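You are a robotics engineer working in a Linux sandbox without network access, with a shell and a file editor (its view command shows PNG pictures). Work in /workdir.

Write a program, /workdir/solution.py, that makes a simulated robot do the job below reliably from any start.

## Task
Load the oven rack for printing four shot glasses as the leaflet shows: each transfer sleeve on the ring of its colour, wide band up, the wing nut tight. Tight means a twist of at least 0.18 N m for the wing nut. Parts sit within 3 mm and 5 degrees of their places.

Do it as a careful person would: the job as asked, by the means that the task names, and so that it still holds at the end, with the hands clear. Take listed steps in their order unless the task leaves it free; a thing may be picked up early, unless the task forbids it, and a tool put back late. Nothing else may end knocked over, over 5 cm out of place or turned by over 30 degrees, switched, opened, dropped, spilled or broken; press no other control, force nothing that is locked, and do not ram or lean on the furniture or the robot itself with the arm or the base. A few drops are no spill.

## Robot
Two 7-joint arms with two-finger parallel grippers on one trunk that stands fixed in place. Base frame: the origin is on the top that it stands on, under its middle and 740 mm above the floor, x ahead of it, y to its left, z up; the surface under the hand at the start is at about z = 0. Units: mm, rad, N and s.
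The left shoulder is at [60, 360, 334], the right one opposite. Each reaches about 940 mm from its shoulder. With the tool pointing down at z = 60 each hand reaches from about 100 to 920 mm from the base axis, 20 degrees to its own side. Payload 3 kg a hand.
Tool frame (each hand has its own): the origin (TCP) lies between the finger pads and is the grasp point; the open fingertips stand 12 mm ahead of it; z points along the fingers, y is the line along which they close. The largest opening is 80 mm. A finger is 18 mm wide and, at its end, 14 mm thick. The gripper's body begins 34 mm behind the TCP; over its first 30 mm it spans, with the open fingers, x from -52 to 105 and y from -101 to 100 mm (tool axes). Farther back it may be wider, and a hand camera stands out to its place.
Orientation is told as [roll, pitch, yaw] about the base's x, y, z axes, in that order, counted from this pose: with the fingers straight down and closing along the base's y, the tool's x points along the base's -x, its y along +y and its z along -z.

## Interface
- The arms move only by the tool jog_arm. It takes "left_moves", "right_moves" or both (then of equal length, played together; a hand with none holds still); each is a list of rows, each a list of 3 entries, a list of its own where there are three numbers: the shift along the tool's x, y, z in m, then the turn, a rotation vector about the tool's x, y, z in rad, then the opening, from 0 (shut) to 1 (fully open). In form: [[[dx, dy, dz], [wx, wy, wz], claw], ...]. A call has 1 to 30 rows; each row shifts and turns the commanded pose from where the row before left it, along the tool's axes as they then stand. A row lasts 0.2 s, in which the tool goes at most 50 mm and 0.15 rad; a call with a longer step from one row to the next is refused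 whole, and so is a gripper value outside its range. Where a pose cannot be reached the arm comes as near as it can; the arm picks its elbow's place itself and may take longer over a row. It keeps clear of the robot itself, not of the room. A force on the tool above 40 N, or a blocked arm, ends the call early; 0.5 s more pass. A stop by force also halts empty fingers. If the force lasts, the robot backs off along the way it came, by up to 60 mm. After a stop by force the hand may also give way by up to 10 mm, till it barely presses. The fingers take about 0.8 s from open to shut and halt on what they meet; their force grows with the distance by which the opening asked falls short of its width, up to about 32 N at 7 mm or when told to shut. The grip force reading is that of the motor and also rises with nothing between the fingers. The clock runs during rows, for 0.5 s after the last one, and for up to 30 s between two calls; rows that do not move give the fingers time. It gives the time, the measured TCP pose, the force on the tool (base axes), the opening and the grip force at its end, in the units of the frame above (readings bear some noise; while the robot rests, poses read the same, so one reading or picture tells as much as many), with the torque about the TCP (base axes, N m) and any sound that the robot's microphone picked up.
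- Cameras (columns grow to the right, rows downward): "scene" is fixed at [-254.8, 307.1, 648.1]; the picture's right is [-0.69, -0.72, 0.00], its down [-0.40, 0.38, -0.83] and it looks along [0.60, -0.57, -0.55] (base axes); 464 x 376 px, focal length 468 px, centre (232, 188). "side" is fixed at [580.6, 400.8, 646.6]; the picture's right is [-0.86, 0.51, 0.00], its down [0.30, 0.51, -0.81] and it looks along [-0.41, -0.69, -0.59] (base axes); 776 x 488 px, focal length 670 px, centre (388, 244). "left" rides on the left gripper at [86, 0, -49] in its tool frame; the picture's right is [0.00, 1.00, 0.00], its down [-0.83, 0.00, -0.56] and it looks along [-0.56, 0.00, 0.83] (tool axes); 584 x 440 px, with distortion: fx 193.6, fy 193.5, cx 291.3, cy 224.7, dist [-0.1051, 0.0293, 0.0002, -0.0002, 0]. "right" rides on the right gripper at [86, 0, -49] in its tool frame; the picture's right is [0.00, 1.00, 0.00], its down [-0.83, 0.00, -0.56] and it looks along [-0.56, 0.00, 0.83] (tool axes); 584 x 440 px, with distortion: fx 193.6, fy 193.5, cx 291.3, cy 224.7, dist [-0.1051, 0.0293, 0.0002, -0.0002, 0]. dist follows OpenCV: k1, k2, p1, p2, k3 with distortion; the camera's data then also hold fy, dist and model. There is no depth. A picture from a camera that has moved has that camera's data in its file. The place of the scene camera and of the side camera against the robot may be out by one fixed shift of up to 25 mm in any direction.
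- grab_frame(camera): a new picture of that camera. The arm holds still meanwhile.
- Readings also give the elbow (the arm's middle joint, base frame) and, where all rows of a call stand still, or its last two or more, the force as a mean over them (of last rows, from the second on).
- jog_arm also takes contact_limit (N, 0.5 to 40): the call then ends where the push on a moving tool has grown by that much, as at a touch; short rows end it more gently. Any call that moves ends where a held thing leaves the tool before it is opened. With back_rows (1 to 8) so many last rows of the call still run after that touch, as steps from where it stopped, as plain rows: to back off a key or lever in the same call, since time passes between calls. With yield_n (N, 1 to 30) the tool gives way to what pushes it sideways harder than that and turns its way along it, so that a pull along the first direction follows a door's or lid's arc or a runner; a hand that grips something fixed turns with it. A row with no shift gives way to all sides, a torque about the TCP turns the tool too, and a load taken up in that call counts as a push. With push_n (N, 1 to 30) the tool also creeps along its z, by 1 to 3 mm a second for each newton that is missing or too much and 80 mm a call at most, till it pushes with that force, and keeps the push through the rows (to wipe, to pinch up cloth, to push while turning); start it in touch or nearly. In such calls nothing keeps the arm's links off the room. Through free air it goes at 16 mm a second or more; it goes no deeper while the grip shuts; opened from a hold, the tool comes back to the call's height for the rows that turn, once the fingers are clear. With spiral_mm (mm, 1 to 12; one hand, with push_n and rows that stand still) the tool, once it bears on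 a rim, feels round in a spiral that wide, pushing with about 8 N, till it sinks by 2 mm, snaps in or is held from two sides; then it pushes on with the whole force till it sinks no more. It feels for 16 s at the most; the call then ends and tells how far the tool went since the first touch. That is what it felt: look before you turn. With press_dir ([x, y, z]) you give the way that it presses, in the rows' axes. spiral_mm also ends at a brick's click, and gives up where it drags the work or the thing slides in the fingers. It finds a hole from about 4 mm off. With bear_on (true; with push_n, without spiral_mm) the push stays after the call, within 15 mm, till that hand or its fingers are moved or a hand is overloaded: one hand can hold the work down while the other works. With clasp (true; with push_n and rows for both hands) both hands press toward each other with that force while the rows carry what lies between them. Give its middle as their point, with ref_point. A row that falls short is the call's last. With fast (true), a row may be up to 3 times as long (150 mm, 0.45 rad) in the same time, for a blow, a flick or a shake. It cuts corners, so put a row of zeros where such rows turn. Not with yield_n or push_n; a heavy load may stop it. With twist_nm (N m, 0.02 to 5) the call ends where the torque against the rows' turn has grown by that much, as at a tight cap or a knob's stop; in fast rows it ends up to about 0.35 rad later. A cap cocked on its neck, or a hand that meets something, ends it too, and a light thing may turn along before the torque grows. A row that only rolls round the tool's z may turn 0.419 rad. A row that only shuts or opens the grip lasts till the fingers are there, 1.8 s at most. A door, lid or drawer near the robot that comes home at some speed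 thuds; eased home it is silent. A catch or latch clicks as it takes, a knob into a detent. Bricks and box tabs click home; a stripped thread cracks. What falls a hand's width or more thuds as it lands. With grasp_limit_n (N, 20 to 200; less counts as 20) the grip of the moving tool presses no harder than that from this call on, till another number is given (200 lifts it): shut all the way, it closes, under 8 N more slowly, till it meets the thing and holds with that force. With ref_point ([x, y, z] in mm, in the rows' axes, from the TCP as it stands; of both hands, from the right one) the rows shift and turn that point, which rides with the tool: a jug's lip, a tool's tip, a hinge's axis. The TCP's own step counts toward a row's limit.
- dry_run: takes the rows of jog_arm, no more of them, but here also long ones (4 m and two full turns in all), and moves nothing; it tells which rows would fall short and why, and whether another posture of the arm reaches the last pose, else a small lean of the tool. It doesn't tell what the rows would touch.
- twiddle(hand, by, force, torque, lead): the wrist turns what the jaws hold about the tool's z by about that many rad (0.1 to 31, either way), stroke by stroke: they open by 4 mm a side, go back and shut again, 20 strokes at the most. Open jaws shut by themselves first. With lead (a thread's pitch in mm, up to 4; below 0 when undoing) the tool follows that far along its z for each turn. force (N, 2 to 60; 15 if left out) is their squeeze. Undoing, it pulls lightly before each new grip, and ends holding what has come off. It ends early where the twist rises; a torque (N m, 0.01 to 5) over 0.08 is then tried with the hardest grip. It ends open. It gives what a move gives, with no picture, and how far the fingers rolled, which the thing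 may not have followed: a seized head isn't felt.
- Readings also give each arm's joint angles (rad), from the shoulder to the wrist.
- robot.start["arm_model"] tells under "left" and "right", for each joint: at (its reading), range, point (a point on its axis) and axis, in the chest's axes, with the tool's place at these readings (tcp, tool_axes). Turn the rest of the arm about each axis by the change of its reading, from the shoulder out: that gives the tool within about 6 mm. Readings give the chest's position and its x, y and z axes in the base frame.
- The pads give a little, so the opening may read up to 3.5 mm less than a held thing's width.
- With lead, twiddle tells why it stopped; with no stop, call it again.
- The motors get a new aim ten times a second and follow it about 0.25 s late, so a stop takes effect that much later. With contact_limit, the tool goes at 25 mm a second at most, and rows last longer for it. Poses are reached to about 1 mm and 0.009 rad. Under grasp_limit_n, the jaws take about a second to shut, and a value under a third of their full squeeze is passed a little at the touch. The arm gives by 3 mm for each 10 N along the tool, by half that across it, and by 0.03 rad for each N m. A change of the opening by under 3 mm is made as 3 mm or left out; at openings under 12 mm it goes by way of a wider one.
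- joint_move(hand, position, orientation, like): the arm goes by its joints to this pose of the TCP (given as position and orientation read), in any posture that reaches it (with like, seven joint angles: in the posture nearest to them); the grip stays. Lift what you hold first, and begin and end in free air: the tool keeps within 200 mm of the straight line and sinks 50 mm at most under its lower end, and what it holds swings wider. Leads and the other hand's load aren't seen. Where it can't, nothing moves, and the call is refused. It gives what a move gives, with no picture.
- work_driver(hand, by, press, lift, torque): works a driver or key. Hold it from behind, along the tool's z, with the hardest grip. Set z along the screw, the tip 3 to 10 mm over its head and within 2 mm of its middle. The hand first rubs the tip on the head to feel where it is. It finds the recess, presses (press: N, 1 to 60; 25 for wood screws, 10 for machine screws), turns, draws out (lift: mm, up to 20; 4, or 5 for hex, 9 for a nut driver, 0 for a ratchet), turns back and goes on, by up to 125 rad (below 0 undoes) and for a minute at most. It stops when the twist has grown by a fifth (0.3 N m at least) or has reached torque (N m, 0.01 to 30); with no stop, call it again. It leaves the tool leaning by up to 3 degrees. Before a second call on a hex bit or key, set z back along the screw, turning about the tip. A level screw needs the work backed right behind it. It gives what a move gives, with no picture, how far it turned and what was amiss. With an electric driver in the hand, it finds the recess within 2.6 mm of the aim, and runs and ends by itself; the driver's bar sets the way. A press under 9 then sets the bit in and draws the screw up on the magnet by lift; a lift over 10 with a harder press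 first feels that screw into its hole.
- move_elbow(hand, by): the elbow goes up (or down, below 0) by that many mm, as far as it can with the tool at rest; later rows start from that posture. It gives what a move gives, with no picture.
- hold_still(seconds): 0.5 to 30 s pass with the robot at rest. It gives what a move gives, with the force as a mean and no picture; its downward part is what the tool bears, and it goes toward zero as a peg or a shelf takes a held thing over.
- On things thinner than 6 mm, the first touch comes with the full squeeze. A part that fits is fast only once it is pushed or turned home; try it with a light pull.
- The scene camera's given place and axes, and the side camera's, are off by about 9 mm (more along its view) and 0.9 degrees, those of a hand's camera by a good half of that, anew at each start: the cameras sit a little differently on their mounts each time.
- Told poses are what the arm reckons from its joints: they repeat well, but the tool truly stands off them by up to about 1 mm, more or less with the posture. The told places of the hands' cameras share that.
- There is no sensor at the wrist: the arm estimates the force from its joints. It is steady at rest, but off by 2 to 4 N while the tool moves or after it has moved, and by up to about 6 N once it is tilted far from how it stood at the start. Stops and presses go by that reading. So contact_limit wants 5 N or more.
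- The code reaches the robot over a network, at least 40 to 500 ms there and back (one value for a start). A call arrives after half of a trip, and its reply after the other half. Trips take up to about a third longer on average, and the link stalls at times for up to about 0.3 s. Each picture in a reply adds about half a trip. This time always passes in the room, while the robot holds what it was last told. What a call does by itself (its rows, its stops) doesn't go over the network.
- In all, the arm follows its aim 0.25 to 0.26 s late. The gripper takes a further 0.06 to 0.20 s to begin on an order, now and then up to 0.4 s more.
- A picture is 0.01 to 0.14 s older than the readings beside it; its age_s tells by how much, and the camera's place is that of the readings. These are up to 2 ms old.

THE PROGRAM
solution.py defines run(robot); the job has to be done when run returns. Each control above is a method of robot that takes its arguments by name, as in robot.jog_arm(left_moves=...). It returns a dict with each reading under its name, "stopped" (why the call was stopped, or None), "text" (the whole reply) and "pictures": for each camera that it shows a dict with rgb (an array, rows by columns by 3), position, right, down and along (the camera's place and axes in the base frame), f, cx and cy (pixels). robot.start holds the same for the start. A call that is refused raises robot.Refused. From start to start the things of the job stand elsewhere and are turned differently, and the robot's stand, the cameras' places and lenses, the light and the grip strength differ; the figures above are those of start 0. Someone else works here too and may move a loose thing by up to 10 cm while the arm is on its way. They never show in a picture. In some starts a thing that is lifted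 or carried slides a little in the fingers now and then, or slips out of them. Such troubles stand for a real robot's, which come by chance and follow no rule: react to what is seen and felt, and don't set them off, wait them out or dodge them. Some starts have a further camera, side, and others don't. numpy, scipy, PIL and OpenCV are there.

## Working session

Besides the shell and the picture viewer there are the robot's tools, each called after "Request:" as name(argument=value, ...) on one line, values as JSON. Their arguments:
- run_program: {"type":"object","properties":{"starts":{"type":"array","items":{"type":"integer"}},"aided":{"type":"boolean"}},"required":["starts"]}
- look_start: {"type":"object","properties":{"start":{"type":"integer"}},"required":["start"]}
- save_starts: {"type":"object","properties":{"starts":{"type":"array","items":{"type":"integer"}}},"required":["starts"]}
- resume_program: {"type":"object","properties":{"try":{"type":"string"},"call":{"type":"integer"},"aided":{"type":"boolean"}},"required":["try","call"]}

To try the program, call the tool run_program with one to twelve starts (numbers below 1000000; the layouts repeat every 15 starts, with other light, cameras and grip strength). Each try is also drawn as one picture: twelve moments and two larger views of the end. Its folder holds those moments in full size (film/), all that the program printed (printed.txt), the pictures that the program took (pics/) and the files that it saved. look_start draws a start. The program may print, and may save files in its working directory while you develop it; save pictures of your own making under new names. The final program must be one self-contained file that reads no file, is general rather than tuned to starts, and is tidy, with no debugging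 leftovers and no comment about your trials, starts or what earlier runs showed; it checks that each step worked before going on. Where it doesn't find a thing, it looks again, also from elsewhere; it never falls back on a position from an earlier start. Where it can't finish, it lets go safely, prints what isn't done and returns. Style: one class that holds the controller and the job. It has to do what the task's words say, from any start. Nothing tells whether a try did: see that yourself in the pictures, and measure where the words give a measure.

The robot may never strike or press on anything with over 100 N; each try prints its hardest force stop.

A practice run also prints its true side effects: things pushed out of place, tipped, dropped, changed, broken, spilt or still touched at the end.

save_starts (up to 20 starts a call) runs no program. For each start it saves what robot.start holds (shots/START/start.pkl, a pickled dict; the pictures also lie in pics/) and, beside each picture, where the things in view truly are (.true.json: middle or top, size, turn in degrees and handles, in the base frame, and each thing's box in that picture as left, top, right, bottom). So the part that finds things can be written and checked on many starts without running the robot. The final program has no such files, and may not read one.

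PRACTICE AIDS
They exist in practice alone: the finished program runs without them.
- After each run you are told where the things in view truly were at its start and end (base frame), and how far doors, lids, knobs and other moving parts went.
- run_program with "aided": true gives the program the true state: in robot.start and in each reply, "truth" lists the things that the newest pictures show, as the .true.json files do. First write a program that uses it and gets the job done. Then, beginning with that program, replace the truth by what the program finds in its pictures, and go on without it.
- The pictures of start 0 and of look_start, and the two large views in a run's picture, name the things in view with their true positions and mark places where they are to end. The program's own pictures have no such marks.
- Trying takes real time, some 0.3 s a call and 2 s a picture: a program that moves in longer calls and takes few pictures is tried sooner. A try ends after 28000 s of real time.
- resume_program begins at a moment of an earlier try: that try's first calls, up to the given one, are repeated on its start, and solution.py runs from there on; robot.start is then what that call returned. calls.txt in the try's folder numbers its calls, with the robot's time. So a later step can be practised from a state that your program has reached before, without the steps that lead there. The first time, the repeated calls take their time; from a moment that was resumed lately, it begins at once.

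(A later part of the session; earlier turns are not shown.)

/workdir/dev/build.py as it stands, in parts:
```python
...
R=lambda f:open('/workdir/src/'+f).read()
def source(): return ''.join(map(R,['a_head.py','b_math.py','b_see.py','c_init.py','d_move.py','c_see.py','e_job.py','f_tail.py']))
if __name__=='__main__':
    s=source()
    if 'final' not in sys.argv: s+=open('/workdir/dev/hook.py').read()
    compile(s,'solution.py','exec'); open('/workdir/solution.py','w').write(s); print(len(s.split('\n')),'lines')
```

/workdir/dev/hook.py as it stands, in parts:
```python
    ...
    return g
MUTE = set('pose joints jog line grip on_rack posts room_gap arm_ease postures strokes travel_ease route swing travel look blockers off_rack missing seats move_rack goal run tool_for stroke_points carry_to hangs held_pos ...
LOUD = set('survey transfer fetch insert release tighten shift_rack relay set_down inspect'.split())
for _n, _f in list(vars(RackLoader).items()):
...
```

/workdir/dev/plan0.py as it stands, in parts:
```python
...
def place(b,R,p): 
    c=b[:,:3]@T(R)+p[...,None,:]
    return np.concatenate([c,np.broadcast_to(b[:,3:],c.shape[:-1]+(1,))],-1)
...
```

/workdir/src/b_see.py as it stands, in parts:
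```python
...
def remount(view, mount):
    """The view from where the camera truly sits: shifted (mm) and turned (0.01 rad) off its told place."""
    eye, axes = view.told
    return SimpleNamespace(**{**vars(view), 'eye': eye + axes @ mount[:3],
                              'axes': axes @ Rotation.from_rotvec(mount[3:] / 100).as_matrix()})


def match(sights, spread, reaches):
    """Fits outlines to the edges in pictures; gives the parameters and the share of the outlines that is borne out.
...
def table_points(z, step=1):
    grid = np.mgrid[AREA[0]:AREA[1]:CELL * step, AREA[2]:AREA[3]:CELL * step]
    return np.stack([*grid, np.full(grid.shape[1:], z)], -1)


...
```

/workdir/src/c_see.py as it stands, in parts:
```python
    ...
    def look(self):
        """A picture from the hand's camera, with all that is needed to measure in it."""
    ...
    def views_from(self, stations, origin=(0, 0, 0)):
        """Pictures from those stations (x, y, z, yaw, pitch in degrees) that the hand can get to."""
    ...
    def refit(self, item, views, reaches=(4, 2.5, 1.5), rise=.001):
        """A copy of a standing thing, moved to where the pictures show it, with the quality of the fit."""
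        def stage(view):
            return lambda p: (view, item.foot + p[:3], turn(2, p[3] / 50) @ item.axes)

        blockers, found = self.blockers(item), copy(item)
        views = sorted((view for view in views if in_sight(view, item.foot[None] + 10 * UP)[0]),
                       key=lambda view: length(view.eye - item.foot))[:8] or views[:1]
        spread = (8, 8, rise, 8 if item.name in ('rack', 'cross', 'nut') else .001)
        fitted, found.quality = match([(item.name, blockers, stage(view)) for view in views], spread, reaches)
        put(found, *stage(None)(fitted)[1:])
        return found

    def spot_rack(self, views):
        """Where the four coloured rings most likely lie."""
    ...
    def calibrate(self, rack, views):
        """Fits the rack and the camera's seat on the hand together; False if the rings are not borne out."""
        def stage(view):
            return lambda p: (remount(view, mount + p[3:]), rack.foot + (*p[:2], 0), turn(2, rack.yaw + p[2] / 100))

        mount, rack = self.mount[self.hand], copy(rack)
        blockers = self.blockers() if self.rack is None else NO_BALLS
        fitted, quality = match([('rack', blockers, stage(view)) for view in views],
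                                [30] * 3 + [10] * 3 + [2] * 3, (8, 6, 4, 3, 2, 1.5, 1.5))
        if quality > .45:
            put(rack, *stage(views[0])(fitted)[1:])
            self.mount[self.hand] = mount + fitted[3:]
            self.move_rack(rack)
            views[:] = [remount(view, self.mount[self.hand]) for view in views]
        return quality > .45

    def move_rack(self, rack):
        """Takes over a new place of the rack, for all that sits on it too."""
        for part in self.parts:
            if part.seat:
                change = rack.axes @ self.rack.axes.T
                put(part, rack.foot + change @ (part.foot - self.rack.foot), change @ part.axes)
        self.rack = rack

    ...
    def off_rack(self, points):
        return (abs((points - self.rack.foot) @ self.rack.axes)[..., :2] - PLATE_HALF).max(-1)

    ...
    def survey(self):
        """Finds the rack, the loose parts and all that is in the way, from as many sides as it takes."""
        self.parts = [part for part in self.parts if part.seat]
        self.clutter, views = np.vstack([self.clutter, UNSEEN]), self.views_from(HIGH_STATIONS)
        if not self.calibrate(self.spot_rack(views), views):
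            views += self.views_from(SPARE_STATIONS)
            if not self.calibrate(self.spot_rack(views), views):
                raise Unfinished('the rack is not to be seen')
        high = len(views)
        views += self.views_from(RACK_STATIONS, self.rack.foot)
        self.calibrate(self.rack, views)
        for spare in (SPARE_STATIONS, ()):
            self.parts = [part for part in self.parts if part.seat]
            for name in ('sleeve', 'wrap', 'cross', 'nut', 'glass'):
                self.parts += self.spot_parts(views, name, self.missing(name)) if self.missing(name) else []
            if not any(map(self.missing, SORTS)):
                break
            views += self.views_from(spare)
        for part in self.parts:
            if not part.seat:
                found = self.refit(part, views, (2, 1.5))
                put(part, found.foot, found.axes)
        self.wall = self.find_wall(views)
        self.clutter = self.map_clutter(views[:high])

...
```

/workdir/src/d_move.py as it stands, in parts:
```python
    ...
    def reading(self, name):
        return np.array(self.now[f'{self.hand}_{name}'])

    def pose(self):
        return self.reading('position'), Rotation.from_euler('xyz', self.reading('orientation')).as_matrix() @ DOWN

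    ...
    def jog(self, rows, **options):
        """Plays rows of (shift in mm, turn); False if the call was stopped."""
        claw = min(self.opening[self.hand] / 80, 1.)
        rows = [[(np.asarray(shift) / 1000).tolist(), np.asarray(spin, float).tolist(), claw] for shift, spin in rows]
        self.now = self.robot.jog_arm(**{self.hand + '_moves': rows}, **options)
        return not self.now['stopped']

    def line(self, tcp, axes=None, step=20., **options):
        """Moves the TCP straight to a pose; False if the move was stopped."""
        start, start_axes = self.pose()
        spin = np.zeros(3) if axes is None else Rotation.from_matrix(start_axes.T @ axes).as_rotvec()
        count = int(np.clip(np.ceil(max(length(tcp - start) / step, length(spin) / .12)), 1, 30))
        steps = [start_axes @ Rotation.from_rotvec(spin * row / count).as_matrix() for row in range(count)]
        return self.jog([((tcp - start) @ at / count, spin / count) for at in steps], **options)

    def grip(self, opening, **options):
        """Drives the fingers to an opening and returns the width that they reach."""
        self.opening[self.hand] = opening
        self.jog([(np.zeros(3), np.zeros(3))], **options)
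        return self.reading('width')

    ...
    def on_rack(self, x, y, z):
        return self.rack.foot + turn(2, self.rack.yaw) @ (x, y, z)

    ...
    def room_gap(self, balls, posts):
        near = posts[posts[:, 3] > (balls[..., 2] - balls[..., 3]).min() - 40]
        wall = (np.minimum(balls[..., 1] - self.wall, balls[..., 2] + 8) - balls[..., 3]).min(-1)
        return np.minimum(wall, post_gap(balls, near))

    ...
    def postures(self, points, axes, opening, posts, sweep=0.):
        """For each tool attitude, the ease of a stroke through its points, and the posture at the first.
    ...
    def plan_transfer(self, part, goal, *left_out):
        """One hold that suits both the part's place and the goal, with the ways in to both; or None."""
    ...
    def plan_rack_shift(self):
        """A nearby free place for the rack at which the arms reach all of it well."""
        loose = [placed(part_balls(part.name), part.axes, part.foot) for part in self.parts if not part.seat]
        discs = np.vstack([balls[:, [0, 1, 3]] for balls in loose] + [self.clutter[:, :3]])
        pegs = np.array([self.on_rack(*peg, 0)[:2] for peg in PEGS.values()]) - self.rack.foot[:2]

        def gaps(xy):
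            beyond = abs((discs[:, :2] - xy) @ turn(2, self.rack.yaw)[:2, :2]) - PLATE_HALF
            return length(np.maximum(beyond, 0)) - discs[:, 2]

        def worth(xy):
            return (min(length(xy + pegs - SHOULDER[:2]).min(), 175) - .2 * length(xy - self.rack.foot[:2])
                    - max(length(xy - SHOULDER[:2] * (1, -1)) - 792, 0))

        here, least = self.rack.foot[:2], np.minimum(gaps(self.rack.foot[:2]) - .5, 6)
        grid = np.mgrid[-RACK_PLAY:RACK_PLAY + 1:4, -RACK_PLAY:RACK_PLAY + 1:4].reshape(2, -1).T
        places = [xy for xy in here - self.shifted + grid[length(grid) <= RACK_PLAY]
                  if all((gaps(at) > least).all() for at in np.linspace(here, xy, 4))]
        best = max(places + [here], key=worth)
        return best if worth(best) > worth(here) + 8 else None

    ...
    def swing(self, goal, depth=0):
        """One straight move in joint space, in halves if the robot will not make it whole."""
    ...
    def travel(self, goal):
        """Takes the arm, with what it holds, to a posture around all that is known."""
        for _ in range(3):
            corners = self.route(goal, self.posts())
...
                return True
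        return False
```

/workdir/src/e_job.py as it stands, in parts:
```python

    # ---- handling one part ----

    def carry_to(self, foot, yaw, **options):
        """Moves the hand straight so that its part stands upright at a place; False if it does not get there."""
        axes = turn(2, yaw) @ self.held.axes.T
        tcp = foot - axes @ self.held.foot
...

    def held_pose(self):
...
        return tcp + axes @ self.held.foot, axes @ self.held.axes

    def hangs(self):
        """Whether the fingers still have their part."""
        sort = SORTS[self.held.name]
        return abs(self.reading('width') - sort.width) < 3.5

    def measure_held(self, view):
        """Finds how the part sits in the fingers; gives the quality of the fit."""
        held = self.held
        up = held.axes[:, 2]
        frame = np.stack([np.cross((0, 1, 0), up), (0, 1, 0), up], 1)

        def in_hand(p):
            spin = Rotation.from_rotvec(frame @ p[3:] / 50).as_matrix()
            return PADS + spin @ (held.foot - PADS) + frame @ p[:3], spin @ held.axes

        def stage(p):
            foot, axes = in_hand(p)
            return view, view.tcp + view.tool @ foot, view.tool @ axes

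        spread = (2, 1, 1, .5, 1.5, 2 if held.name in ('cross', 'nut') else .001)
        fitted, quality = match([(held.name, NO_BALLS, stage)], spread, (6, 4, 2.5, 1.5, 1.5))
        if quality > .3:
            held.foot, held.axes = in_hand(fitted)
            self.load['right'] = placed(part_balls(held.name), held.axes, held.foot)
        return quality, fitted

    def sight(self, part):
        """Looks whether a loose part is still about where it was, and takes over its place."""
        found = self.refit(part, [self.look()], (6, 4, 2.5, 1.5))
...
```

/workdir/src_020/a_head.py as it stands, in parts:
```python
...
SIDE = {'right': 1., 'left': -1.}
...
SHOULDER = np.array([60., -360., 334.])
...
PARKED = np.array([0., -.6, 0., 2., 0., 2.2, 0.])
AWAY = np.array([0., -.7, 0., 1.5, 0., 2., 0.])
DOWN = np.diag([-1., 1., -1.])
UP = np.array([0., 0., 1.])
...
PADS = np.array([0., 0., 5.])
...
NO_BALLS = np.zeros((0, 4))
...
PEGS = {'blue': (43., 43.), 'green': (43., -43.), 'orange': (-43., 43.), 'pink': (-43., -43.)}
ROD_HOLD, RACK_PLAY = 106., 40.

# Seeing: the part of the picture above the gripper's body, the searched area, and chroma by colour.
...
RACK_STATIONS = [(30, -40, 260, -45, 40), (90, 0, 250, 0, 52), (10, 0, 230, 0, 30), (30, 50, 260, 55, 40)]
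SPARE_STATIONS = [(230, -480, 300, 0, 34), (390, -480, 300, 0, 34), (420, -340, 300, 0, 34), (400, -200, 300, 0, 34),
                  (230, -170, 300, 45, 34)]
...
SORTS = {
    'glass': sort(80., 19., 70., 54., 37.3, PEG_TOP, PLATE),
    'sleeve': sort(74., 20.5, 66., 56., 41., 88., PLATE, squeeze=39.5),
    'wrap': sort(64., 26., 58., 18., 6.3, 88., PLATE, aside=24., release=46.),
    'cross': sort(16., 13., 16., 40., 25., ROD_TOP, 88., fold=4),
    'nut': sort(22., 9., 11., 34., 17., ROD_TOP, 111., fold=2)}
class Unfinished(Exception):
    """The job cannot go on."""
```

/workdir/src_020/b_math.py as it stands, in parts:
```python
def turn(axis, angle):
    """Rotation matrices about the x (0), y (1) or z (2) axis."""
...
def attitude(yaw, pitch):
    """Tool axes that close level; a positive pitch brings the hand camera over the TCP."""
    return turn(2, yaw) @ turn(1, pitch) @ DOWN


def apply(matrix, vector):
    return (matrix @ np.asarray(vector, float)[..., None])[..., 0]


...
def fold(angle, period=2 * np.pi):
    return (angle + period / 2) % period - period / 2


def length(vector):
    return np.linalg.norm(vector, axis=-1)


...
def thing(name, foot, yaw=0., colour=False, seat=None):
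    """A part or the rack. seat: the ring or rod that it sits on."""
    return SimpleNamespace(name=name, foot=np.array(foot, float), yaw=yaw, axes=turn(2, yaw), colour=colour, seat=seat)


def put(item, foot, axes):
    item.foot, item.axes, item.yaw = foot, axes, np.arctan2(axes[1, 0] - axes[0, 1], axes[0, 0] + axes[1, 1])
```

```bash
cd /workdir; python - <<'E'
def sub(f,pairs):
    s=open('src/'+f).read()
    for a,b in pairs:
        assert a in s,(f,a)
        s=s.replace(a,b)
    open('src/'+f,'w').write(s)
sub('a_head.py',[("AWAY = np.array([0., -.7,","AWAY = np.array([.15, -.7,"),
("ROD_HOLD, RACK_PLAY = 106., 40.","ROD_HOLD, RACK_PLAY = 106., 40.\nNUT_SEAT, THREAD_PITCH, TIGHT = 104., 1.25, .32")])
sub('d_move.py',[
('''            return (min(length(xy + pegs - SHOULDER[:2]).min(), 175) - .2 * length(xy - self.rack.foot[:2])
                    - max(length(xy - SHOULDER[:2] * (1, -1)) - 792, 0))
''','''            left_arm = np.linspace(SHOULDER[:2] * (1, -1), xy, 80)
            return (min(length(xy + pegs - SHOULDER[:2]).min(), 175) + min(length(left_arm - SHOULDER[:2]).min(), 205)
                    - 2 * max(length(xy - left_arm[0]) - 790, 0) - .2 * length(xy - self.rack.foot[:2]))
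'''),
("worth(here) + 8","worth(here) + 6"),
('''    def grip(self''','''    def roll(self, angle, speed=.39, lead=0., **options):
        """Rolls the tool about its own axis, going along it by lead a turn; gives the angle that it made."""
        before, count = self.reading('joint angles')[6], int(abs(angle) / speed) + 1
        self.jog([(UP * lead * angle / count / (2 * np.pi), UP * angle / count)] * count, **options)
        return SIDE[self.hand] * (self.reading('joint angles')[6] - before)

    def grip(self'''),
('''            if corners is not None and all(self.swing(corner) for corner in corners):
                return True
        return False''','''            before = self.now
            if corners is not None and all(self.swing(corner) for corner in corners):
                return True
            if self.now is not before and self.now['stopped']:
                break
        return False''')])
sub('c_see.py',[
('''        def stage(view):
            return lambda p: (remount(view, mount + p[3:]), rack.foot + (*p[:2], 0), turn(2, rack.yaw + p[2] / 100))

        mount, rack = self.mount[self.hand], copy(rack)
        blockers = self.blockers() if self.rack is None else NO_BALLS
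        fitted, quality = match([('rack', blockers, stage(view)) for view in views],
                                [30] * 3 + [10] * 3 + [2] * 3, (8, 6, 4, 3, 2, 1.5, 1.5))
        if quality > .45:
            put(rack, *stage(views[0])(fitted)[1:])
''','''        def stage(view, item):
            return lambda p: (remount(view, mount + p[3:]), turn(2, p[2] / 100) @ item.axes,
                              rack.foot + (*p[:2], 0) + turn(2, p[2] / 100) @ (item.foot - rack.foot))

        mount, rack = self.mount[self.hand], copy(rack)
        known = self.rack is not None and length(rack.foot - self.rack.foot) < 10
        items = [rack] + [part for part in self.parts if known and part.seat and part.name in ('wrap', 'cross')]
        fitted, quality = match([(item.name, self.blockers(item), stage(view, item)) for view in views for item in items],
                                [30] * 3 + [10] * 3 + [2] * 3, (8, 6, 4, 3, 2, 1.5, 1.5))
        if quality > .45:
            put(rack, *stage(views[0], rack)(fitted)[1:])
'''.replace('''turn(2, p[2] / 100) @ item.axes,
                              rack.foot + (*p[:2], 0) + turn(2, p[2] / 100) @ (item.foot - rack.foot))''','''
                              rack.foot + (*p[:2], 0) + turn(2, p[2] / 100) @ (item.foot - rack.foot),
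                              turn(2, p[2] / 100) @ item.axes)''').replace("p[3:]), \n","p[3:]),\n")),
('''        if not self.calibrate(self.spot_rack(views), views):
            views += self.views_from(SPARE_STATIONS)
            if not self.calibrate(self.spot_rack(views), views):
                raise Unfinished('the rack is not to be seen')
        high = len(views)
''','''        if not self.find_rack(views):
            views += self.views_from(SPARE_STATIONS)
            if not self.find_rack(views):
                raise Unfinished('the rack is not to be seen')
        high = len(views)
'''),
('''    def move_rack(self''','''    def find_rack(self, views):
        return len(views) > 2 and (self.rack and self.calibrate(self.rack, views) or self.calibrate(self.spot_rack(views), views))

    def move_rack(self'''),
("        return quality > .45\n","        return quality > .45\n"),
])
open('src/e_job.py','w').write('''
    # ---- handling one part ----

    def carry_to(self, foot, yaw, **options):
        """Moves the hand straight so that its part stands upright at a place; False if it does not get there."""
        axes = turn(2, yaw) @ self.held.axes.T
        tcp = foot - axes @ self.held.foot
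        return self.line(tcp, axes, **options) and length(self.pose()[0] - tcp) < 4

    def held_pose(self):
        tcp, axes = self.pose()
        return tcp + axes @ self.held.foot, axes @ self.held.axes

    def hangs(self):
        """Whether the fingers still have their part."""
        return abs(self.reading('width') - SORTS[self.held.name].width) < 3.5

    def measure_held(self, view):
        """Finds how the part sits in the fingers; gives the quality of the fit."""
        held, (tcp, tool), view = self.held, self.pose(), copy(view)
        up, view.load = held.axes[:, 2], NO_BALLS
        frame = np.stack([np.cross((0, 1, 0), up), (0, 1, 0), up], 1)

        def in_hand(p):
            spin = Rotation.from_rotvec(frame @ p[3:] / 50).as_matrix()
            return PADS + spin @ (held.foot - PADS) + frame @ p[:3], spin @ held.axes

        def stage(p):
            foot, axes = in_hand(p)
            return view, tcp + tool @ foot, tool @ axes

        spread = (2, 1, 1, .5, 1.5, 2 if held.name in ('cross', 'nut') else .001)
        fitted, quality = match([(held.name, NO_BALLS, stage)], spread, (6, 4, 2.5, 1.5, 1.5))
        if quality > .3:
            held.foot, held.axes = in_hand(fitted)
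        return quality, fitted

    def sight(self, part):
        """Looks whether a loose part is still about where it was, and takes over its place."""
        found = self.refit(part, [self.look()], (6, 4, 2.5, 1.5))
        if found.quality > .35:
            put(part, found.foot, found.axes)
        return found.quality > .35

    def fetch(self, part, hold):
        """Takes a part from the table; True once it hangs in the fingers at the hover."""
        sort, way, axes = SORTS[part.name], hold.pick, attitude(hold.pick.yaw, hold.pitch)
        if not self.travel(way.q):
            return False
        self.grip(sort.opening)
        grasp = thing(part.name, PADS - (sort.hold * UP + hold.side * sort.aside * axes[:, 1]) @ axes)
        grasp.axes, start = axes.T @ part.axes, part.yaw

        def reach(height, **options):
            tool = turn(2, part.yaw) @ grasp.axes.T
            tcp = part.foot + height * UP - tool @ grasp.foot
            return self.line(tcp, tool, **options) and length(self.pose()[0] - tcp) < 4

        there = self.sight(part) and reach(25) and self.sight(part) and reach(22) and reach(0, contact_limit=7)
        self.held = grasp
        if there:
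            self.grip(sort.squeeze)
            there = self.hangs()
        if not there:
            self.grip(sort.opening)
        foot = self.held_pose()[0]
        self.carry_to(np.array([*foot[:2], max(foot[2], 25)]), part.yaw, step=8.)
        self.carry_to(way.hover, start)
        if there and self.hangs():
            self.parts = [other for other in self.parts if other is not part]
            self.measure_held(self.look())
            return True
        self.held = None
        return False

    def aim(self, seat):
        """Measures the rack and the held part in one picture; gives the place for the part's foot."""
        view = self.look()
        self.measure_held(view)
        rack = self.refit(self.rack, [view], (6, 4, 2.5, 1.5), rise=1)
        if rack.quality < .4:
            return None
        self.move_rack(rack)
        return self.goal(self.held.name, seat).foot

    def insert(self, seat, yaw):
        """Lowers the held part onto its peg or rod; True once it is down."""
        sort = SORTS[self.held.name]
        for attempt in range(4):
            for _ in range(4):
                foot = self.aim(seat)
                if foot is None or not self.hangs():
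                    return False
                above = foot + (sort.entry + 7 - sort.seat) * UP
                now, axes = self.held_pose()
                if length((now - above) * (1, 1, .1)) < .5 and length(axes[:2, 2]) < .02:
                    break
                self.carry_to(above, yaw)
            down = foot + (sort.release - sort.seat) * UP
            self.carry_to(down - 1.5 * UP, yaw, contact_limit=6)
            if self.held_pose()[0][2] < down[2] + 2.5:
                return True
            self.carry_to(above, yaw, step=8.)
        return False

    def stand(self, foot, yaw):
        """Lowers the held part onto the table; True once it is down."""
        self.measure_held(self.look())
        self.carry_to(foot + 25 * UP, yaw)
        self.carry_to(foot - UP, yaw, contact_limit=6)
        return self.held_pose()[0][2] < 5

    def deliver(self, part, goal, way, yaw):
        """Takes the held part to a place, lets go of it there and draws back; True if it is seen there."""
        sort = SORTS[part.name]
        if not (self.travel(way.q) and self.hangs()):
            return False
        down = self.insert(goal.seat, yaw) if goal.seat else self.stand(goal.foot, yaw)
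        foot = self.held_pose()[0]
        if down:
            self.grip(sort.opening)
        self.carry_to(np.array([*foot[:2], max(foot[2], min(foot[2] + 25, way.hover[2]), bool(goal.seat) * (sort.entry + 8))]), yaw)
        self.carry_to(way.hover, yaw)
        if not down:
            return False
        self.held, part.seat = None, goal.seat
        put(part, np.array([*foot[:2], goal.foot[2]]), turn(2, yaw))
        self.parts.append(part)
        return self.refit(part, [self.look()]).quality > .3

    def transfer(self, part, goal, hold):
        """Takes a part to a place on the rack or on the table, else back; True if it is seen at the goal."""
        yaw, source = hold.place.yaw + part.yaw - hold.pick.yaw, copy(part)
        if part.name == 'cross':
            yaw = yaw - fold(yaw - goal.yaw, np.pi / 2)
        if self.fetch(part, hold) and self.deliver(part, goal, hold.place, yaw):
            return True
        if self.held and self.hangs():
            self.deliver(part, source, hold.pick, source.yaw)
        if self.held and self.hangs():
            raise Unfinished(f'a {part.name} could not be put down')
        self.held = None
        self.grip(SORTS[part.name].opening)
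        return False

    def relay(self, part, goal, least):
        """A free spot from where a part can be taken in a better hold, and the hold to get it there; or None."""
        spots = table_points(0, 10).reshape(-1, 3)
        spots = spots[(abs(length((spots - SHOULDER)[:, :2]) - 330) < 90) & (self.off_rack(spots) > 45) & (spots[:, 0] > 150)]
        room = self.room_gap(np.hstack([spots + 40 * UP, np.zeros((len(spots), 1))])[:, None], self.posts(part))
        for spot in spots[np.argsort(-room)][:12:2]:
            stop = thing(part.name, spot, np.arctan2(*(spot - SHOULDER)[1::-1]))
            first = self.plan_transfer(part, stop)
            if first and first.ease > least:
                second = self.plan_transfer(stop, goal, part)
                if second and second.ease > least:
                    return stop, first
        return None

    def shift_rack(self, to):
        """Lifts the rack a little by its rod and stands it at a place close by; True if it is seen afterwards."""
        yaws, best = np.arange(24) * np.pi / 12, (.15,)
        posts = self.posts()
        posts = posts[length(posts[:, :2] - self.rack.foot[:2]) > 8]
        for pitch in np.radians([34, 26, 42, 50]):
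            axes = attitude(yaws, pitch)
            pads = np.array([(*self.rack.foot[:2], 150), (*self.rack.foot[:2], ROD_HOLD), (*to, ROD_HOLD), (*to, 150)])
            ease, q = self.postures(pads - apply(axes, PADS)[:, None], axes, 30, posts)
            best = max(best, (ease.max(), axes[ease.argmax()], q[ease.argmax()]), key=lambda option: option[0])
        if len(best) == 1 or not self.travel(best[2]):
            return True
        self.grip(30)
        if not self.sight_rack():
            return False
        start, there, lead = self.rack.foot, np.array([*to, 0.]), ROD_HOLD * UP - best[1] @ PADS
        if self.line(start + lead + 30 * UP, best[1]) and self.line(start + lead, best[1], contact_limit=7):
            self.grip(0, grasp_limit_n=20)
            if self.grip(0, grasp_limit_n=200) > 4:
                self.line(start + lead + 7 * UP, step=3.)
                self.line(there + lead + 7 * UP, step=4.)
                self.line(there + lead - UP, step=2.)
            self.grip(30)
        foot = (self.pose()[0] - lead) * (1, 1, 0)
        self.line(foot + lead + 45 * UP, best[1])
        self.shifted = self.shifted + (foot - start)[:2]
        self.move_rack(thing('rack', foot, self.rack.yaw))
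        return self.sight_rack()

    def sight_rack(self):
        rack = self.refit(self.rack, [self.look()], (8, 6, 4, 2.5, 1.5))
        if rack.quality > .4:
            self.move_rack(rack)
        return rack.quality > .4

    # ---- the wing nut ----

    def twist(self, count):
        """The torque against tightening, as the mean of several readings at rest."""
        readings = []
        for _ in range(count):
            self.now = self.robot.hold_still(seconds=.5)
            readings.append(self.reading('wrist_torque')[2])
        return np.mean(readings)

    def plan_turning(self, nut):
        """The yaw and posture above the nut from which the hand, pointing down, can roll by half a turn."""
        yaws = np.arange(24) * np.pi / 12
        points = np.tile(nut.foot + np.outer([75, 16, 8], UP), (len(yaws), 1, 1))
        posts = self.posts(nut)
        ease, q = self.postures(points, attitude(yaws, 0), 56, posts[length(posts[:, :2] - nut.foot[:2]) > 8], np.pi + .1)
        return SimpleNamespace(ease=ease.max(), q=q[ease.argmax()], yaw=yaws[ease.argmax()])

    def run_down(self, spare, slack):
        """Turns the nut by half turns until it holds the twist. spare: the roll that is left for the first stroke."""
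        for _ in range(20):
            if self.grip(0) < 10:
                break
            twist = 0
            while spare > .06 and twist < TIGHT:
                lead = THREAD_PITCH * (self.pose()[0][2] > NUT_SEAT + 15)
                spare -= self.roll(spare, .13, lead, twist_nm=.25) if twist < .15 else self.roll(min(spare, .08), .05)
                twist = self.twist(3) - slack
                if twist > .15:
                    twist = self.twist(10) - slack
            self.grip(56)
            if twist >= TIGHT and twist + slack - self.twist(10) > .8 * TIGHT:
                return True
            spare -= self.roll(-np.pi)
        self.grip(56)
        return False

    def tighten(self):
        """Tightens the wing nut with the left hand, which has the room to roll above it."""
        nut = next(part for part in self.parts if part.name == 'nut')
        if not self.travel(AWAY):
            raise Unfinished('the right arm cannot make room at the nut')
        self.hand = 'left'
        way = self.plan_turning(nut)
        if way.ease <= 0 or not self.travel(way.q):
            raise Unfinished('the hand has no way to turn the nut')
        self.grip(56)
        views = [self.look()]
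        for _ in range(2):
            self.roll(np.pi / 2)
            views.append(self.look())
        slack = self.twist(10)
        if not self.find_rack(views):
            raise Unfinished('the rack is not to be seen from the left hand')
        found = self.refit(nut, views, rise=3)
        spare = (found.yaw - way.yaw) % np.pi
        self.roll(-spare)
        tcp, axes = self.on_rack(0, 0, nut.foot[2] + 16), attitude(way.yaw + spare - np.pi, 0)
        there = self.line(tcp + 25 * UP, axes) and self.line(tcp, axes, contact_limit=7)
        tight = there and self.run_down(spare, slack)
        self.line(self.pose()[0] + 70 * UP)
        self.refit(nut, [self.look()], rise=5)
        self.travel(PARKED)
        self.hand = 'right'
        if not tight:
            raise Unfinished('the wing nut is not tight')

    # ---- the job ----

    def seats(self, name):
        """The places of a sort on the rack, the nearest to the arm first."""
        if name in ('cross', 'nut'):
            return ['rod']
        return sorted(PEGS, key=lambda colour: length((self.on_rack(*PEGS[colour], 0) - SHOULDER)[:2]))

    def goal(self, name, seat):
        return thing(name, self.on_rack(*PEGS.get(seat, (0, 0)), SORTS[name].seat),
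                     self.rack.yaw + np.pi / 4 * (name == 'cross'), seat=seat)

    def load_next(self, name, seats):
        """Loads whichever part of a sort is handiest for one of the open seats; False if things are not as thought."""
        loose = sorted((part for part in self.parts if part.name == name and not part.seat),
                       key=lambda part: -length((part.foot - SHOULDER)[:2]))
        pairs = [(part, self.goal(name, seat)) for seat in seats for part in loose if part.colour in (False, seat)]
        if not pairs:
            raise Unfinished(f'a {name} is not to be seen')
        options = []
        for part, goal in pairs if name == 'sleeve' else pairs[:len(loose)]:
            hold = self.plan_transfer(part, goal)
            options.append((hold.ease if hold else -1, part, goal, hold))
            if options[-1][0] > .5:
                break
        ease, part, goal, hold = max(options, key=lambda option: option[0])
        goal, hold = ease < .25 and self.relay(part, goal, max(ease + .15, 0)) or (goal, hold)
        if not hold:
            raise Unfinished(f'the hand has no way to take a {name} to the rack')
        return self.transfer(part, goal, hold)

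    def load_all(self, name):
        """One step of the leaflet."""
        to = self.plan_rack_shift() if name != 'nut' else None
        if to is not None and not self.shift_rack(to):
            self.survey()
        for _ in range(12):
            taken = [part.seat for part in self.parts if part.name == name]
            seats = [seat for seat in self.seats(name) if seat not in taken]
            if not seats:
                self.views_from(RACK_STATIONS, self.rack.foot + 30 * UP)
                return
            if not self.load_next(name, seats):
                self.survey()
        raise Unfinished(f'not every {name} would go on the rack')

    def run(self):
        for self.hand in ('right', 'left'):
            tcp = self.pose()[0]
            self.line(np.array([*tcp[:2], max(tcp[2], 380)]))
        self.travel(PARKED)
        self.hand = 'right'
        self.survey()
        for name in SORTS:
            self.load_all(name)
        self.tighten()
        self.views_from(RACK_STATIONS, self.rack.foot + 40 * UP)
        self.travel(PARKED)
''')
s=open('dev/hook.py').read().replace("MUTE = set('pose ","MUTE = set('reading other_arm load roll pose ").replace("insert release tighten","insert deliver tighten"); open('dev/hook.py','w').write(s)
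E
python dev/build.py; (python dev/feas.py 1 0 1 2 3 4 5 6 7 > tmp/f1.txt & python dev/feas.py 1 8 9 10 11 12 13 14 > tmp/f2.txt; wait); cat tmp/f1.txt tmp/f2.txt
```

```text
1291 lines
START 0 shift [20. 20.] near r 159 rL 655 sleeve pink NONE;    5 s
START 1 shift None near r 191 rL 792 sleeve pink 0.32(p26 0.4/0.5);    6 s
START 2 shift [28. 28.] near r 174 rL 653 sleeve pink 0.29(p42 0.6/0.3);    6 s
START 3 shift [ 8. 16.] near r 167 rL 770 glass orange 0.39(p42 1.1/0.4);    6 s
START 4 shift [16.  4.] near r 184 rL 789    5 s
START 5 shift [36.  8.] near r 182 rL 774    4 s
START 6 shift [40.  0.] near r 170 rL 787 sleeve orange 0.26(p42 1.4/0.3);    8 s
START 7 shift [16.  0.] near r 176 rL 684 sleeve pink NONE;    6 s
START 8 shift [36. 16.] near r 176 rL 761    4 s
START 9 shift [16. 16.] near r 166 rL 756    5 s
START 10 shift [24. 12.] near r 181 rL 774    4 s
START 11 shift None near r 190 rL 780 sleeve pink 0.04(p42 0.1/0.9);    7 s
START 12 shift [24. 12.] near r 183 rL 783 sleeve pink 0.30(p34 0.3/1.0);    5 s
START 13 shift [12.  8.] near r 178 rL 775 sleeve pink 0.17(p42 0.2/0.7);    7 s
START 14 shift [ 28. -12.] near r 178 rL 784    6 s
```

Request:
run_program(starts=[0,3,6], aided=true)

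```text
start 0: the program crashed; ended at 367 s after 299 calls; force stops 0; side effects: none; picture: runs/021_start0/film.png
truly, at the start (base frame, mm): oven rack middle [234.0, -286.0, 59.0], turned -90.0 degrees; white shot glass middle [179.0, -428.0, 40.0], turned -70.0 degrees; sunrise transfer sleeve middle [370.0, -455.0, 37.0], turned -89.0 degrees; silicone wrap middle [223.0, -147.0, 32.0], turned -76.0 degrees; white shot glass middle [292.0, -414.0, 40.0], turned -76.0 degrees; flower transfer sleeve middle [160.0, -494.0, 37.0], turned -84.0 degrees; silicone wrap middle [106.0, -93.0, 32.0], turned -85.0 degrees; white shot glass middle [446.0, -367.0, 40.0], turned -96.0 degrees; mountain transfer sleeve middle [464.0, -524.0, 37.0], turned -86.0 degrees; silicone wrap middle [299.0, -148.0, 32.0], turned -80.0 degrees; white shot glass middle [371.0, -392.0, 40.0], turned -81.0 degrees; wave transfer sleeve middle [302.0, -522.0, 37.0], turned -15.0 degrees; silicone wrap middle [275.0, -54.0, 32.0], turned -96.0 degrees; hold-down cross middle [456.0, -108.0, 8.0], turned -102.0 degrees; wing nut middle [369.0, -242.0, 11.0], turned -18.0 degrees; shipping label middle [412.0, 35.0, 75.0], turned -90.0 degrees
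truly, at the end (base frame, mm): oven rack middle [255.0, -265.0, 59.0], turned -90.0 degrees; white shot glass middle [299.0, -222.0, 48.0], turned 20.0 degrees; sunrise transfer sleeve middle [212.0, -222.0, 45.0], turned -43.0 degrees; silicone wrap middle [223.0, -147.0, 32.0], turned -76.0 degrees; white shot glass middle [299.0, -309.0, 48.0], turned -61.0 degrees; flower transfer sleeve middle [98.0, -511.0, 37.0], turned -84.0 degrees; silicone wrap middle [106.0, -93.0, 32.0], turned -85.0 degrees; white shot glass middle [211.0, -307.0, 48.0], turned 128.0 degrees; mountain transfer sleeve middle [298.0, -309.0, 45.0], turned -147.0 degrees; silicone wrap middle [299.0, -148.0, 32.0], turned -80.0 degrees; white shot glass middle [212.0, -222.0, 48.0], turned -66.0 degrees; wave transfer sleeve middle [298.0, -222.0, 45.0], turned -45.0 degrees; silicone wrap middle [275.0, -54.0, 32.0], turned -96.0 degrees; hold-down cross middle [456.0, -108.0, 8.0], turned -102.0 degrees; wing nut middle [369.0, -242.0, 11.0], turned -18.0 degrees; shipping label middle [412.0, 35.0, 75.0], turned -90.0 degrees
Traceback (most recent call last):
  File "solution.py", line 1286, in run
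    try: x.run()
         ~~~~~^^
  File "solution.py", line 1220, in run
    self.load_all(name)
    ~~~~~~~~~~~~~^^^^^^
  File "solution.py", line 1275, in g
    try: r = fn(self, *a, **k)
             ~~^^^^^^^^^^^^^^^
  File "solution.py", line 1208, in load_all
    if not self.load_next(name, seats):
           ~~~~~~~~~~~~~~^^^^^^^^^^^^^
  File "solution.py", line 1275, in g
    try: r = fn(self, *a, **k)
             ~~^^^^^^^^^^^^^^^
  File "solution.py", line 1194, in load_next
    raise Unfinished(f'the hand has no way to take a {name} to the rack')
<run_path>.Unfinished: the hand has no way to take a sleeve to the rack

start 3: the program crashed; ended at 189 s after 155 calls; force stops 0; side effects: oven glass0 is still touched; picture: runs/021_start3/film.png
truly, at the start (base frame, mm): oven rack middle [261.0, -397.0, 59.0], turned -90.0 degrees; white shot glass middle [131.0, -512.0, 40.0], turned -127.0 degrees; sunrise transfer sleeve middle [359.0, -591.0, 37.0], turned -79.0 degrees; silicone wrap middle [229.0, -237.0, 32.0], turned -90.0 degrees; white shot glass middle [383.0, -430.0, 40.0], turned -91.0 degrees; flower transfer sleeve middle [209.0, -601.0, 37.0], turned -93.0 degrees; silicone wrap middle [117.0, -171.0, 32.0], turned -60.0 degrees; white shot glass middle [466.0, -409.0, 40.0], turned -71.0 degrees; mountain transfer sleeve middle [452.0, -551.0, 37.0], turned -60.0 degrees; silicone wrap middle [317.0, -263.0, 32.0], turned -82.0 degrees; white shot glass middle [450.0, -477.0, 40.0], turned -73.0 degrees; wave transfer sleeve middle [277.0, -615.0, 37.0], turned -49.0 degrees; silicone wrap middle [287.0, -151.0, 32.0], turned -73.0 degrees; hold-down cross middle [435.0, -229.0, 8.0], turned -83.0 degrees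; wing nut middle [451.0, -331.0, 11.0], turned -10.0 degrees; shipping label middle [412.0, -65.0, 75.0], turned -90.0 degrees
truly, at the end (base frame, mm): oven rack middle [273.0, -382.0, 59.0], turned -90.0 degrees; white shot glass middle [131.0, -512.0, 139.0], turned -123.0 degrees; sunrise transfer sleeve middle [359.0, -591.0, 37.0], turned -79.0 degrees; silicone wrap middle [229.0, -237.0, 32.0], turned -90.0 degrees; white shot glass middle [316.0, -338.0, 48.0], turned -77.0 degrees; flower transfer sleeve middle [209.0, -601.0, 37.0], turned -93.0 degrees; silicone wrap middle [117.0, -171.0, 32.0], turned -60.0 degrees; white shot glass middle [230.0, -339.0, 48.0], turned -162.0 degrees; mountain transfer sleeve middle [452.0, -551.0, 37.0], turned -60.0 degrees; silicone wrap middle [317.0, -263.0, 32.0], turned -82.0 degrees; white shot glass middle [230.0, -424.0, 48.0], turned 2.0 degrees; wave transfer sleeve middle [277.0, -615.0, 37.0], turned -49.0 degrees; silicone wrap middle [287.0, -151.0, 32.0], turned -73.0 degrees; hold-down cross middle [435.0, -229.0, 8.0], turned -83.0 degrees; wing nut middle [451.0, -331.0, 11.0], turned -10.0 degrees
Traceback (most recent call last):
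  File "solution.py", line 1286, in run
    try: x.run()
         ~~~~~^^
  File "solution.py", line 1220, in run
    self.load_all(name)
    ~~~~~~~~~~~~~^^^^^^
  File "solution.py", line 1275, in g
    try: r = fn(self, *a, **k)
             ~~^^^^^^^^^^^^^^^
  File "solution.py", line 1208, in load_all
    if not self.load_next(name, seats):
           ~~~~~~~~~~~~~~^^^^^^^^^^^^^
  File "solution.py", line 1275, in g
    try: r = fn(self, *a, **k)
             ~~^^^^^^^^^^^^^^^
  File "solution.py", line 1195, in load_next
    return self.transfer(part, goal, hold)
           ~~~~~~~~~~~~~^^^^^^^^^^^^^^^^^^
  File "solution.py", line 1275, in g
    try: r = fn(self, *a, **k)
             ~~^^^^^^^^^^^^^^^
  File "solution.py", line 1045, in transfer
    raise Unfinished(f'a {part.name} could not be put down')
<run_path>.Unfinished: a glass could not be put down

start 6: the program crashed; ended at 970 s after 763 calls; force stops 0; side effects: none; picture: runs/021_start6/film.png
truly, at the start (base frame, mm): oven rack middle [237.0, -397.0, 59.0], turned -85.0 degrees; white shot glass middle [224.0, -534.0, 40.0], turned -97.0 degrees; sunrise transfer sleeve middle [365.0, -624.0, 37.0], turned -108.0 degrees; silicone wrap middle [176.0, -252.0, 32.0], turned -97.0 degrees; white shot glass middle [294.0, -531.0, 40.0], turned -83.0 degrees; silicone wrap middle [234.0, -159.0, 32.0], turned -95.0 degrees; white shot glass middle [403.0, -406.0, 40.0], turned -85.0 degrees; mountain transfer sleeve middle [450.0, -617.0, 37.0], turned -38.0 degrees; silicone wrap middle [266.0, -240.0, 32.0], turned -107.0 degrees; white shot glass middle [394.0, -498.0, 40.0], turned -88.0 degrees; wave transfer sleeve middle [260.0, -609.0, 37.0], turned -50.0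 degrees; silicone wrap middle [305.0, -165.0, 32.0], turned -90.0 degrees; hold-down cross middle [414.0, -226.0, 8.0], turned -96.0 degrees; wing nut middle [445.0, -345.0, 11.0], turned -17.0 degrees; leaflet middle [595.0, -361.0, 139.0], turned -87.0 degrees; shipping label middle [412.0, -65.0, 75.0], turned -90.0 degrees
truly, at the end (base frame, mm): oven rack middle [278.0, -397.0, 59.0], turned -85.0 degrees; white shot glass middle [323.0, -436.0, 48.0], turned -122.0 degrees; sunrise transfer sleeve middle [231.0, -357.0, 45.0], turned -119.0 degrees; silicone wrap middle [324.0, -435.0, 40.0], turned -151.0 degrees; white shot glass middle [317.0, -351.0, 48.0], turned -93.0 degrees; flower transfer sleeve middle [238.0, -444.0, 45.0], turned -109.0 degrees; silicone wrap middle [232.0, -356.0, 40.0], turned 167.0 degrees; white shot glass middle [231.0, -357.0, 48.0], turned -111.0 degrees; mountain transfer sleeve middle [324.0, -435.0, 45.0], turned -153.0 degrees; silicone wrap middle [316.0, -349.0, 40.0], turned -116.0 degrees; white shot glass middle [238.0, -443.0, 48.0], turned -173.0 degrees; wave transfer sleeve middle [317.0, -350.0, 45.0], turned -139.0 degrees; silicone wrap middle [239.0, -444.0, 40.0], turned -130.0 degrees; hold-down cross middle [278.0, -396.0, 96.0], turned 5.0 degrees; wing nut middle [278.0, -397.0, 115.0], turned -92.0 degrees
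Traceback (most recent call last):
  File "solution.py", line 1286, in run
    try: x.run()
         ~~~~~^^
  File "solution.py", line 1221, in run
    self.tighten()
    ~~~~~~~~~~~~^^
  File "solution.py", line 1275, in g
    try: r = fn(self, *a, **k)
             ~~^^^^^^^^^^^^^^^
  File "solution.py", line 1164, in tighten
    raise Unfinished('the wing nut is not tight')
<run_path>.Unfinished: the wing nut is not tight
```

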